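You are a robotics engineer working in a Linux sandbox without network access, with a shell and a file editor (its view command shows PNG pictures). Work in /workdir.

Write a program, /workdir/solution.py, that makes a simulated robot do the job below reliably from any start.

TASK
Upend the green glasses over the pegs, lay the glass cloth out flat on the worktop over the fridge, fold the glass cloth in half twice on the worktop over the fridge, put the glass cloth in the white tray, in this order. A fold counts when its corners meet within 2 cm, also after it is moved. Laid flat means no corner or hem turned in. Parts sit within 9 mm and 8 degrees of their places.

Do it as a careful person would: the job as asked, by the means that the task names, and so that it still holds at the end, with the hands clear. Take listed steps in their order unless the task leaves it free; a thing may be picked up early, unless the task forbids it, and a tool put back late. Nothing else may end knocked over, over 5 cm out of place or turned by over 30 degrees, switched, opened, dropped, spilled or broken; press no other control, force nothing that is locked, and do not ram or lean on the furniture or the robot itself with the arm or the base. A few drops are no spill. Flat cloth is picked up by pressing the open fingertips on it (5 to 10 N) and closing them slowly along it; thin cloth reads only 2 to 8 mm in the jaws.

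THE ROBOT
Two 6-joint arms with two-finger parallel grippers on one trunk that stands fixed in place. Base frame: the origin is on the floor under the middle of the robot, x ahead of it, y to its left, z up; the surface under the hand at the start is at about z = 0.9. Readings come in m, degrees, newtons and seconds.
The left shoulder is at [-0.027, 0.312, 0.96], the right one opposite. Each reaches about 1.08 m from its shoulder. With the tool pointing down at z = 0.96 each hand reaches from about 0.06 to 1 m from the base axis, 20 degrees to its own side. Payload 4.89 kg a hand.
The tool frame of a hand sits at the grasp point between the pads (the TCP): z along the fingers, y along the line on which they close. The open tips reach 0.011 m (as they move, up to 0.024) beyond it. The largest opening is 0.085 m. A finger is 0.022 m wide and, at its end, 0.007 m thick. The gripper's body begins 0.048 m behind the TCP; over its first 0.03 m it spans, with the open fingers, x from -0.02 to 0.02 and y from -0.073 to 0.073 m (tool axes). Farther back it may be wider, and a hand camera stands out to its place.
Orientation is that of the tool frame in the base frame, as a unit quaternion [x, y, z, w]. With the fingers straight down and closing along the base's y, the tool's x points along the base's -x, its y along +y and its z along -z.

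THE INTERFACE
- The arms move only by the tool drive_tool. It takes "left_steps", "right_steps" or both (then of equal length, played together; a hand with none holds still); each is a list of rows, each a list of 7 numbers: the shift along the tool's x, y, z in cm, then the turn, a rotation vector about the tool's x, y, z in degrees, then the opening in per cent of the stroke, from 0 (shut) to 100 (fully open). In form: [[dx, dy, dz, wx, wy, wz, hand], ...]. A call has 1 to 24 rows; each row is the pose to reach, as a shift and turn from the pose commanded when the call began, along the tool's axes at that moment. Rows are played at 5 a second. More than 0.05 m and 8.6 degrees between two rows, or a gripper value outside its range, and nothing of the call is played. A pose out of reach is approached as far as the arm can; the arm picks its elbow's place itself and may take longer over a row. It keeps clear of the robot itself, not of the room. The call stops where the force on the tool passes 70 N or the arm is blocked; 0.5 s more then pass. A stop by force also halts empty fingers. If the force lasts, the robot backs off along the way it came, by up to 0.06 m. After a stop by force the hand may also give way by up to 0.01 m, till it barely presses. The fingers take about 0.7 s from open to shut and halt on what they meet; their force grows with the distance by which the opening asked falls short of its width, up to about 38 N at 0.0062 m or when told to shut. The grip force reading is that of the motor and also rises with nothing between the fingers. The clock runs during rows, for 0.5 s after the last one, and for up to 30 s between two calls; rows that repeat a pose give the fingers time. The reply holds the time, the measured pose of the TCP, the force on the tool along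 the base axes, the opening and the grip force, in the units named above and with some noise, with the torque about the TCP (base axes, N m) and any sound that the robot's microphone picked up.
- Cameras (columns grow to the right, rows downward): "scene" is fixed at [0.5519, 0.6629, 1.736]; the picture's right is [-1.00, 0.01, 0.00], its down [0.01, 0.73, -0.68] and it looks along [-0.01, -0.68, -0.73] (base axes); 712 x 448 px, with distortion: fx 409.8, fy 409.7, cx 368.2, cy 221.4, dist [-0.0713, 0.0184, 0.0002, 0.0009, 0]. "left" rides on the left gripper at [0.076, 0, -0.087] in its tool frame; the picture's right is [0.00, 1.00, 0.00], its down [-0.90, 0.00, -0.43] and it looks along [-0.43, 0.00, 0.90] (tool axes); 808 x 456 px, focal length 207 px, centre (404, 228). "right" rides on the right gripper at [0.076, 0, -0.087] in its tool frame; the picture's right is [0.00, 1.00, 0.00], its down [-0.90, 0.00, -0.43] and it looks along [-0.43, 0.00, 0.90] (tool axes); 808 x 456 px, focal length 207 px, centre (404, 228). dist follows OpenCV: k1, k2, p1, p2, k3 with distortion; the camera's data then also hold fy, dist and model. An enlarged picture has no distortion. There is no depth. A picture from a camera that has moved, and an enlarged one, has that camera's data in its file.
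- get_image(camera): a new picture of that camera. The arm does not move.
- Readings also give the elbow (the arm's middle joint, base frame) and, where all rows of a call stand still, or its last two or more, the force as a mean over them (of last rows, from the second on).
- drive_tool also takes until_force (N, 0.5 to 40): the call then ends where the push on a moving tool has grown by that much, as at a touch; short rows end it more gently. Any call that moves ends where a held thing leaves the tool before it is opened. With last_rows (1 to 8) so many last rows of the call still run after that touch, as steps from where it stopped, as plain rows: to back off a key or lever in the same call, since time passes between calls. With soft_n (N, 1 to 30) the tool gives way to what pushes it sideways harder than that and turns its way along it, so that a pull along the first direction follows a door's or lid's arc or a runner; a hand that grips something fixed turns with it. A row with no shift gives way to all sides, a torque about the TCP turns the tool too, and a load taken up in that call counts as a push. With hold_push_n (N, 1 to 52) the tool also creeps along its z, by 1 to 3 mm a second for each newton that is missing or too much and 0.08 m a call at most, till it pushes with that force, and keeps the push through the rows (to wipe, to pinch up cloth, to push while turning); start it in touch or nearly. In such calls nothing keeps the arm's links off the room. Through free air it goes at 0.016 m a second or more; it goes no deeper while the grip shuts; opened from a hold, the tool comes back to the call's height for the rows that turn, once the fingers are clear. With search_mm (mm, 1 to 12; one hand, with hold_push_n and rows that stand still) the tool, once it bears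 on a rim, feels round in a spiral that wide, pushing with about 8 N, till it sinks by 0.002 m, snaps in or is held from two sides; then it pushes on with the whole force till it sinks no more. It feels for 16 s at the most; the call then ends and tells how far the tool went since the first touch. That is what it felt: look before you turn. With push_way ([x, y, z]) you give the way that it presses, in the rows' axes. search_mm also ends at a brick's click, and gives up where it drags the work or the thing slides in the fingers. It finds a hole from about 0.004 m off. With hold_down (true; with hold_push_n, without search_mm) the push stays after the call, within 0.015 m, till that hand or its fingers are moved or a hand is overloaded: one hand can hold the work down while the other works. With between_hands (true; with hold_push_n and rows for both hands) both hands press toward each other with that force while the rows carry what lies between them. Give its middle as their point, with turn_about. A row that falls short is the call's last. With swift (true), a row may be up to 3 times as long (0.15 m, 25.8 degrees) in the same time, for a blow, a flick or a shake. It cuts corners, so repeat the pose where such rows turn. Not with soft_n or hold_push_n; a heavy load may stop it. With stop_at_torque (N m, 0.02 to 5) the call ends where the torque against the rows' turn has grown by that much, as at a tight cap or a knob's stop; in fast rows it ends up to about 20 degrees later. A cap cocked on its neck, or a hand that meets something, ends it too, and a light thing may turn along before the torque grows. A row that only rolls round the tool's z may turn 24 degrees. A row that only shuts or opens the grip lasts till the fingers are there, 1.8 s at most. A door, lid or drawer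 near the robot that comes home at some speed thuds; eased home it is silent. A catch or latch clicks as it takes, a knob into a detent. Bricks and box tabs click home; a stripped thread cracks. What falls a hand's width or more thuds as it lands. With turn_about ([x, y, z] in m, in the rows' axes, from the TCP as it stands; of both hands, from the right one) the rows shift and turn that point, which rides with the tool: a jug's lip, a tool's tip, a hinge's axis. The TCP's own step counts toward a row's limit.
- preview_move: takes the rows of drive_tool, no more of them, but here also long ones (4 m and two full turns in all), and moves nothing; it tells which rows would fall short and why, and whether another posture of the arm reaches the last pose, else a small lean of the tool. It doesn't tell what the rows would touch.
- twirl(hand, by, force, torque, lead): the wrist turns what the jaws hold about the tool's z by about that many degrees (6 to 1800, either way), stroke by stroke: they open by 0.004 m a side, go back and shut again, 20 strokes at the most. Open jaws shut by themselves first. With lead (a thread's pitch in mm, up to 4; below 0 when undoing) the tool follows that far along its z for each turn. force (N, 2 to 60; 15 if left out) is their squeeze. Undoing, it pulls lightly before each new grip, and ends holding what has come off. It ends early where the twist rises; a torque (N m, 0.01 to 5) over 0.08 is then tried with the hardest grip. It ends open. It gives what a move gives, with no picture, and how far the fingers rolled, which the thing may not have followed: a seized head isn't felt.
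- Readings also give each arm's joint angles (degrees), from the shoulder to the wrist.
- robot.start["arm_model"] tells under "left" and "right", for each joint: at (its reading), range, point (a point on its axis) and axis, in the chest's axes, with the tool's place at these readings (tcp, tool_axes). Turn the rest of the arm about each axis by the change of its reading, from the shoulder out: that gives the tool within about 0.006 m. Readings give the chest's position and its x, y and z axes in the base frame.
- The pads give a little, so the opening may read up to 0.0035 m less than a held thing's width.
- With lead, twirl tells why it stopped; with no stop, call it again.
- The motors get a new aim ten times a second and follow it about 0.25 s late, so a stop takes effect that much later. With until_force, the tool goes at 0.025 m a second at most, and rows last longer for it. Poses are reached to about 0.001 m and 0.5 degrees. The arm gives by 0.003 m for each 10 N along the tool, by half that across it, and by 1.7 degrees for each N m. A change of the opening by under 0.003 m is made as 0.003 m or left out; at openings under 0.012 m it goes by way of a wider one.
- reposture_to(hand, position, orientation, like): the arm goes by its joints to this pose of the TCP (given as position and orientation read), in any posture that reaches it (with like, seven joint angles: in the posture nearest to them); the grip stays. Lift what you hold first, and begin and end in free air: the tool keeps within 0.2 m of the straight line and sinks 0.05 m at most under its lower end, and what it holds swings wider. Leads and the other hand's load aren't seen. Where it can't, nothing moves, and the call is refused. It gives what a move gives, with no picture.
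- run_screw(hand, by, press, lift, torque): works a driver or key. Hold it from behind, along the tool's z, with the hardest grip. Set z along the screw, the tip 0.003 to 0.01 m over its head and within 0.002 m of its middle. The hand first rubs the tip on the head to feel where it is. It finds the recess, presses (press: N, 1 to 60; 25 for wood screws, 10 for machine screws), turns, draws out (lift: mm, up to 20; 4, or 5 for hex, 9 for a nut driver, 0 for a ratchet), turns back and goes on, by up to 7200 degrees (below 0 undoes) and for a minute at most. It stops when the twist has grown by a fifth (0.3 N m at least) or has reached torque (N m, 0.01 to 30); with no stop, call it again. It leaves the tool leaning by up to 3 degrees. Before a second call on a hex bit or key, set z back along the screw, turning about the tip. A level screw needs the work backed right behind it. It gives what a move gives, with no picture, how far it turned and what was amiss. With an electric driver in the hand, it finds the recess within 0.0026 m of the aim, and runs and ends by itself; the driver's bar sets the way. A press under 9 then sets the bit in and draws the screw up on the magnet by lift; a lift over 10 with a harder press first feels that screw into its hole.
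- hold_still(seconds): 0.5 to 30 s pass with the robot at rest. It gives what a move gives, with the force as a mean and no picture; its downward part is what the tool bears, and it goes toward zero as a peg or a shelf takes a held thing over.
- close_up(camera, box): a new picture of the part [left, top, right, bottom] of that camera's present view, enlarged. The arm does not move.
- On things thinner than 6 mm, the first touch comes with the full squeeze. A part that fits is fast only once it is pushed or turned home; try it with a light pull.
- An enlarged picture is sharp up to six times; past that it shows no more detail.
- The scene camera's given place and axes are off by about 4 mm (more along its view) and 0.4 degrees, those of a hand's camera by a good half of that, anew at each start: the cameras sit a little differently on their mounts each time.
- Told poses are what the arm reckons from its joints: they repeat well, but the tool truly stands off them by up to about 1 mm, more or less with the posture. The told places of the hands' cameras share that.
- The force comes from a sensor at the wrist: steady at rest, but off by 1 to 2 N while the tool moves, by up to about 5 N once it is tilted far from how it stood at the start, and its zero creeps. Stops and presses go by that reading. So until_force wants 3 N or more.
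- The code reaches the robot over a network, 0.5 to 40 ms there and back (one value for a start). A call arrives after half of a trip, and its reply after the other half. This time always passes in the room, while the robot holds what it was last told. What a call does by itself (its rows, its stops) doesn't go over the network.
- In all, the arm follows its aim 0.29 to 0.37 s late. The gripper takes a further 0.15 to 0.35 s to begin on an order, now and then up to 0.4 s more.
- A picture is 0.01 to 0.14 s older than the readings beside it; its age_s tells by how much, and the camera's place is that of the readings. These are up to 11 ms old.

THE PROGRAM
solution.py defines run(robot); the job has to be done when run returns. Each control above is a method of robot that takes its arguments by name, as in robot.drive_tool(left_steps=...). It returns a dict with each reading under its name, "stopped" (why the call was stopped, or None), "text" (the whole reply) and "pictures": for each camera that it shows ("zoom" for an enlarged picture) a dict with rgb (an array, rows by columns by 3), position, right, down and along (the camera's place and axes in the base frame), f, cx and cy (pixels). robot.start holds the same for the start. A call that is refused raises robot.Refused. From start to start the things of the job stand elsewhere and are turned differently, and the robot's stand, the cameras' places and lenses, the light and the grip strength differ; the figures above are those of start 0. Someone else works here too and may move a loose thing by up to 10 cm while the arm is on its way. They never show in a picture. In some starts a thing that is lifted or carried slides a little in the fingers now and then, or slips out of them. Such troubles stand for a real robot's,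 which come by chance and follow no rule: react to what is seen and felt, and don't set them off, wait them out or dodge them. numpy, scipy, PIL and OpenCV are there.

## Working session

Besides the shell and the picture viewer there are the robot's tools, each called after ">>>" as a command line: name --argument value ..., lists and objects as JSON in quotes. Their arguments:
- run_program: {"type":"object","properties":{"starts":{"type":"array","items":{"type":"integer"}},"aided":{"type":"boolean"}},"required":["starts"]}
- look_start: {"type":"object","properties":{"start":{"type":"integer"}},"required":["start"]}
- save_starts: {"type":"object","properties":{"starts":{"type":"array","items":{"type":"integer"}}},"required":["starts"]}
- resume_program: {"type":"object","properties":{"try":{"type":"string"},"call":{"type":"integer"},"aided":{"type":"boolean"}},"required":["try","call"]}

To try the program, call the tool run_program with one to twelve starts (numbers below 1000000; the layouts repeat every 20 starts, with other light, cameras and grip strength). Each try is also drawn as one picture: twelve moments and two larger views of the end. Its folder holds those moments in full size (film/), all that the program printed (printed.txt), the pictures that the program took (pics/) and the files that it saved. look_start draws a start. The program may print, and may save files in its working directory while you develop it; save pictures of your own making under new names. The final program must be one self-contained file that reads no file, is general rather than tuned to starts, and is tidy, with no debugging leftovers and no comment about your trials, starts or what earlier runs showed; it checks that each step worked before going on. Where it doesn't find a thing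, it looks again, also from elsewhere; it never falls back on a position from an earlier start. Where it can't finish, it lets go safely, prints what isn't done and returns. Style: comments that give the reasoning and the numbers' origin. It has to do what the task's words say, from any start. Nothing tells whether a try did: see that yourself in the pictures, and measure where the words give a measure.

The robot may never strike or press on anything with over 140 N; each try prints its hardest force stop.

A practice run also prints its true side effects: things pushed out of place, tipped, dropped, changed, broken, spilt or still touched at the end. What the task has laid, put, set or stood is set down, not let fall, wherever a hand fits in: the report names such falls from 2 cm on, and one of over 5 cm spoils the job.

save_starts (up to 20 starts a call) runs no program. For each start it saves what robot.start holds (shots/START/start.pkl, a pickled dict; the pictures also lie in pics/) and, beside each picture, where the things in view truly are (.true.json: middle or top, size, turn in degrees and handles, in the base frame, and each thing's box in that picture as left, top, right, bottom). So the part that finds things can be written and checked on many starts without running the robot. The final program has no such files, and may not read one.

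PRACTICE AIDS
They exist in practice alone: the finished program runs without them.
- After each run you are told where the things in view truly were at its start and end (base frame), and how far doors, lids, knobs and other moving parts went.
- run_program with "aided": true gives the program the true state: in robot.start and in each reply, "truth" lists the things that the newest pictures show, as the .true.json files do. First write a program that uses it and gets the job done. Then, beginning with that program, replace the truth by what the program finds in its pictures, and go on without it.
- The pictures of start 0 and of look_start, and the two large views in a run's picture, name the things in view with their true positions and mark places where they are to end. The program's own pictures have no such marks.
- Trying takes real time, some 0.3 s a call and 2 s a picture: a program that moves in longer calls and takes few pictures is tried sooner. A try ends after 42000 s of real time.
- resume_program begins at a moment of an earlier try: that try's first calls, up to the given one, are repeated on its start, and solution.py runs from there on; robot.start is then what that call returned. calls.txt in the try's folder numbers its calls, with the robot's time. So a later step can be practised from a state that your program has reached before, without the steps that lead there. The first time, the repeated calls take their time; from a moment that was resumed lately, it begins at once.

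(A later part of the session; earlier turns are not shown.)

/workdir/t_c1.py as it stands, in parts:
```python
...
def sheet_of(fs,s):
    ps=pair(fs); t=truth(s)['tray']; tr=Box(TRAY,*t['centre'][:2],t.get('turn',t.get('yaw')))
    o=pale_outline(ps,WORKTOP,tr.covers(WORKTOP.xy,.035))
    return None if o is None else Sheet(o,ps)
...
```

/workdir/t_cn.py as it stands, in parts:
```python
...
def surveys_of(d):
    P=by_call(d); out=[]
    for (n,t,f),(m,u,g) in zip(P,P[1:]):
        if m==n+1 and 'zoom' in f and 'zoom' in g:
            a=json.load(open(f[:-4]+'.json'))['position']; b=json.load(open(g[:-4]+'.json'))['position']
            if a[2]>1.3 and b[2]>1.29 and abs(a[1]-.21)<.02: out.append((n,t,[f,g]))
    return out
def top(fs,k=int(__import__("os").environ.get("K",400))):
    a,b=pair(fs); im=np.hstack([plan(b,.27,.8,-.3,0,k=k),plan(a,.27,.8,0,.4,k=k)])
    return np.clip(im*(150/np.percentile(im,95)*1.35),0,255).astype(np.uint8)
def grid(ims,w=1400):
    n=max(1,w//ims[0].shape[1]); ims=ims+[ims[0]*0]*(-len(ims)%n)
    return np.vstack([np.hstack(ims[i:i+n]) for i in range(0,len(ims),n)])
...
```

View /workdir/runs/090_start198/film.png

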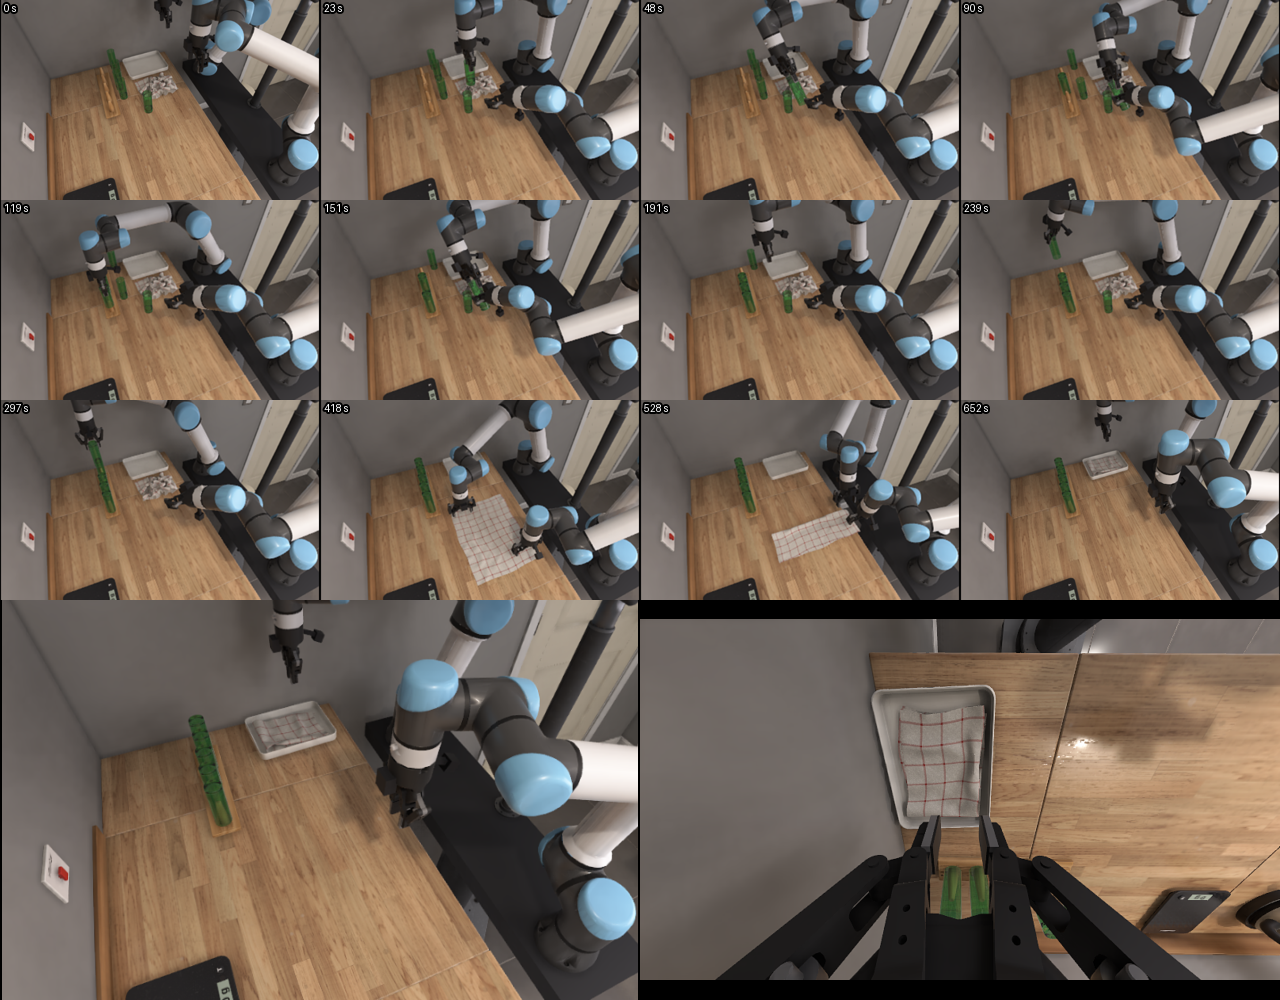

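View /workdir/v/a.png

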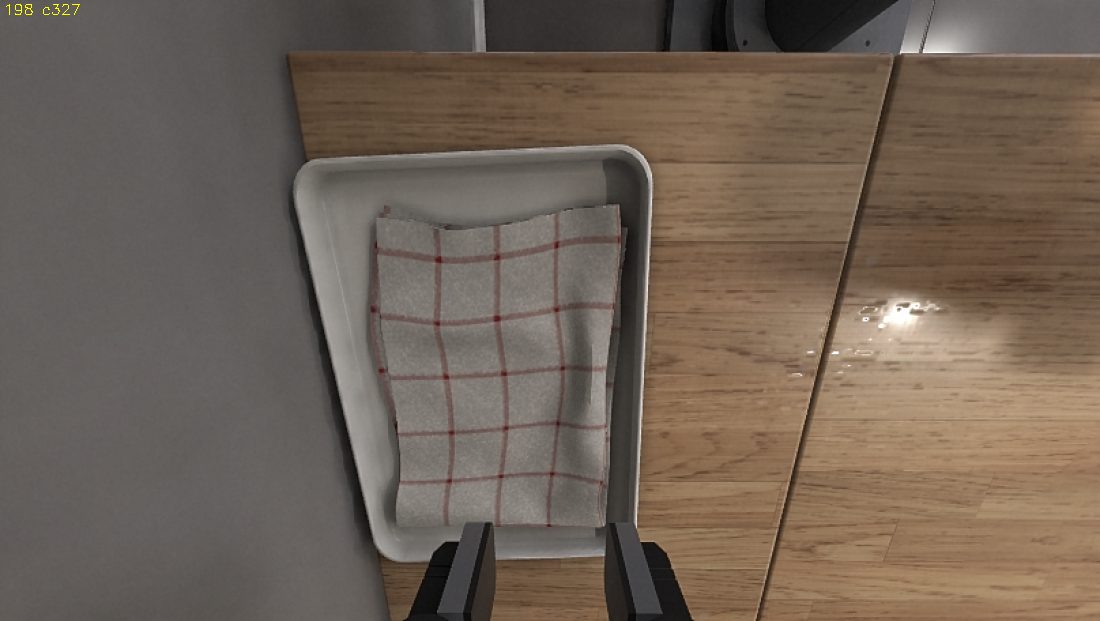

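```bash
cd /workdir && cat > t_z9.py <<'E'
from t_cn import *
ims=[]
for d in sorted(glob.glob('runs/090_*')):
    s=int(d[-3:]); n,t,fs=surveys_of(d)[-5]; S=sheet_of(fs,s)
    im=top(fs,490); cv2.putText(im,f"{s} {S.share:.2f}",(3,14),0,.5,(0,255,255),1); ims.append(im)
cv2.imwrite('v/b.png',grid(ims))
E
python t_z9.py; cat t_slip.py | head -30; python t_slip.py 'runs/090_*' 460; cmp solution.py final_090.py && echo same; grep -n -i -E "open\(|import |trial|start [0-9]|run [0-9]|earlier" solution.py
```

```text
# pictures before and after each mishap
from t_cn import *
ims=[]; w=int(sys.argv[2]) if len(sys.argv)>2 else 420
for d in sorted(glob.glob(sys.argv[1])):
    P=by_call(d); L=[l.split() for l in open(d+'/calls.txt')]
    for c in [int(l[0]) for l in L if l[-1]=='hold_still']:
        before=[p for p in P if p[0]<c][-1:]; after=[p for p in P if p[0]>c][:2]
        for n,t,f in before+after:
            im=cv2.resize(cv2.imread(f),(w,round(w*456/808)),interpolation=cv2.INTER_AREA); cv2.putText(im,f"{d[-3:]} c{n} (mishap {c})",(3,14),0,.5,(0,255,255),1); ims.append(im)
cv2.imwrite('v/a.png',grid(ims))
same
5:import contextlib
6:import functools
7:import itertools
8:import math
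10:import cv2
11:import numpy as np
12:from scipy import ndimage, optimize
13:from scipy.spatial.transform import Rotation
```

View /workdir/v/b.png

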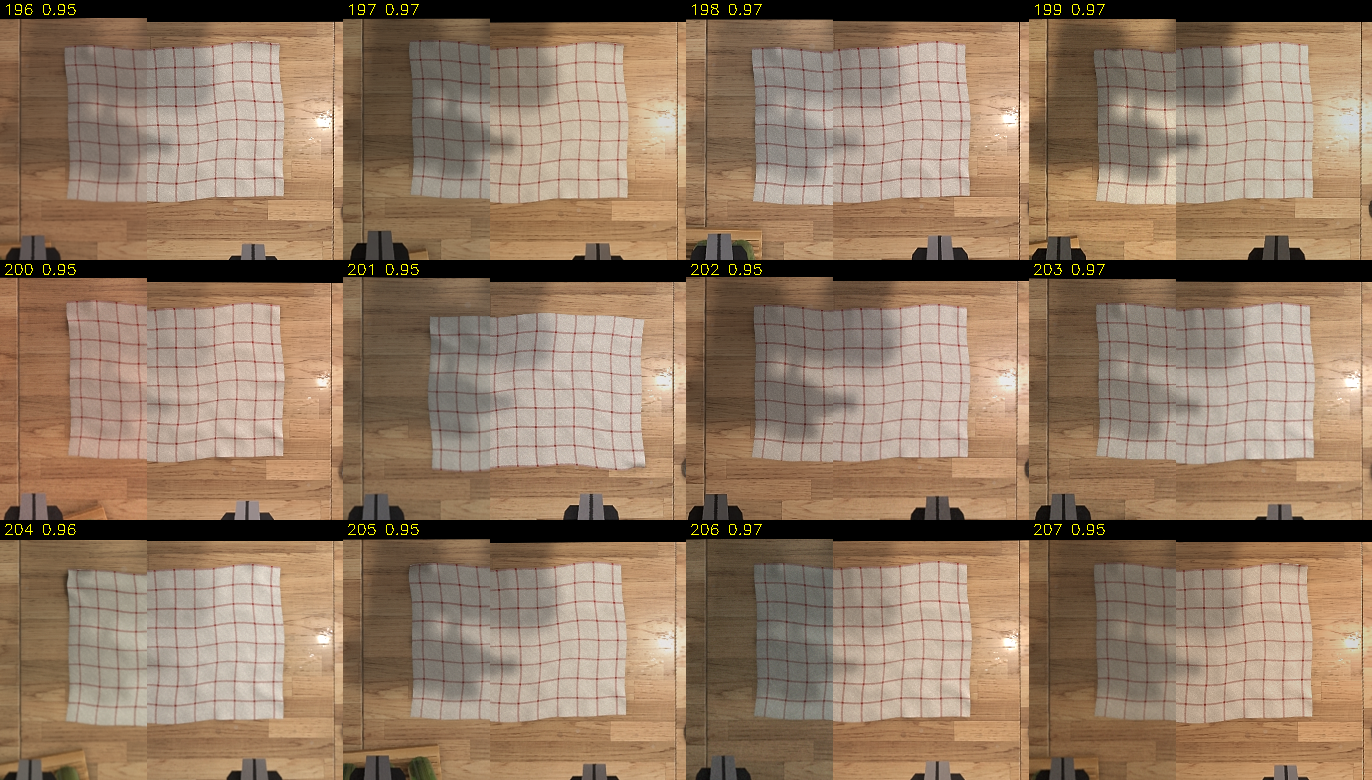

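View /workdir/v/a.png

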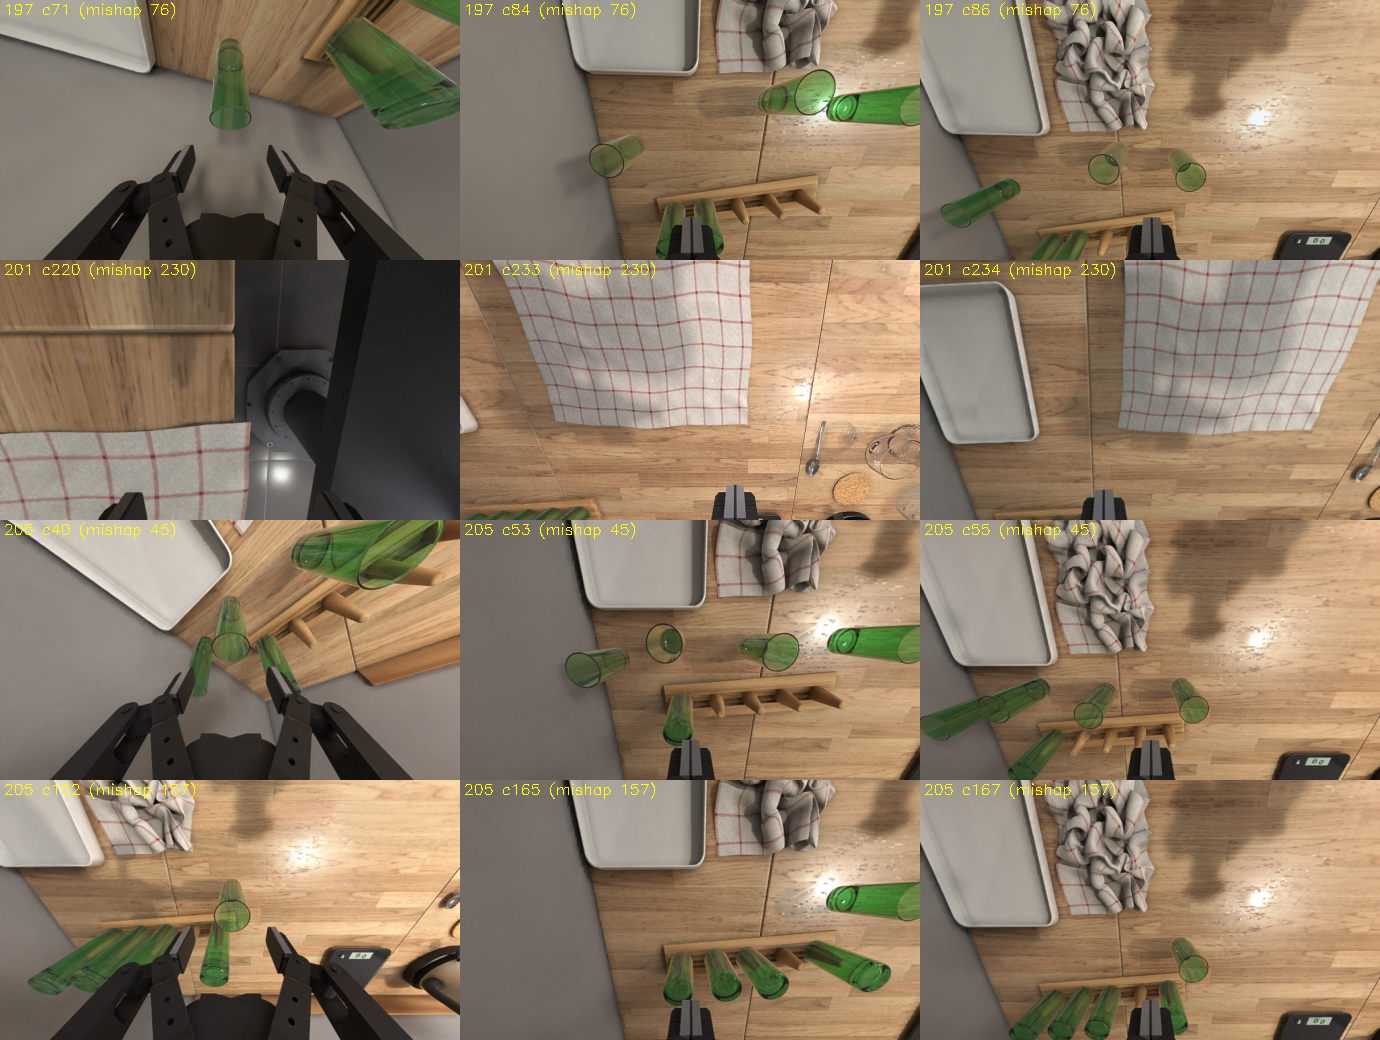

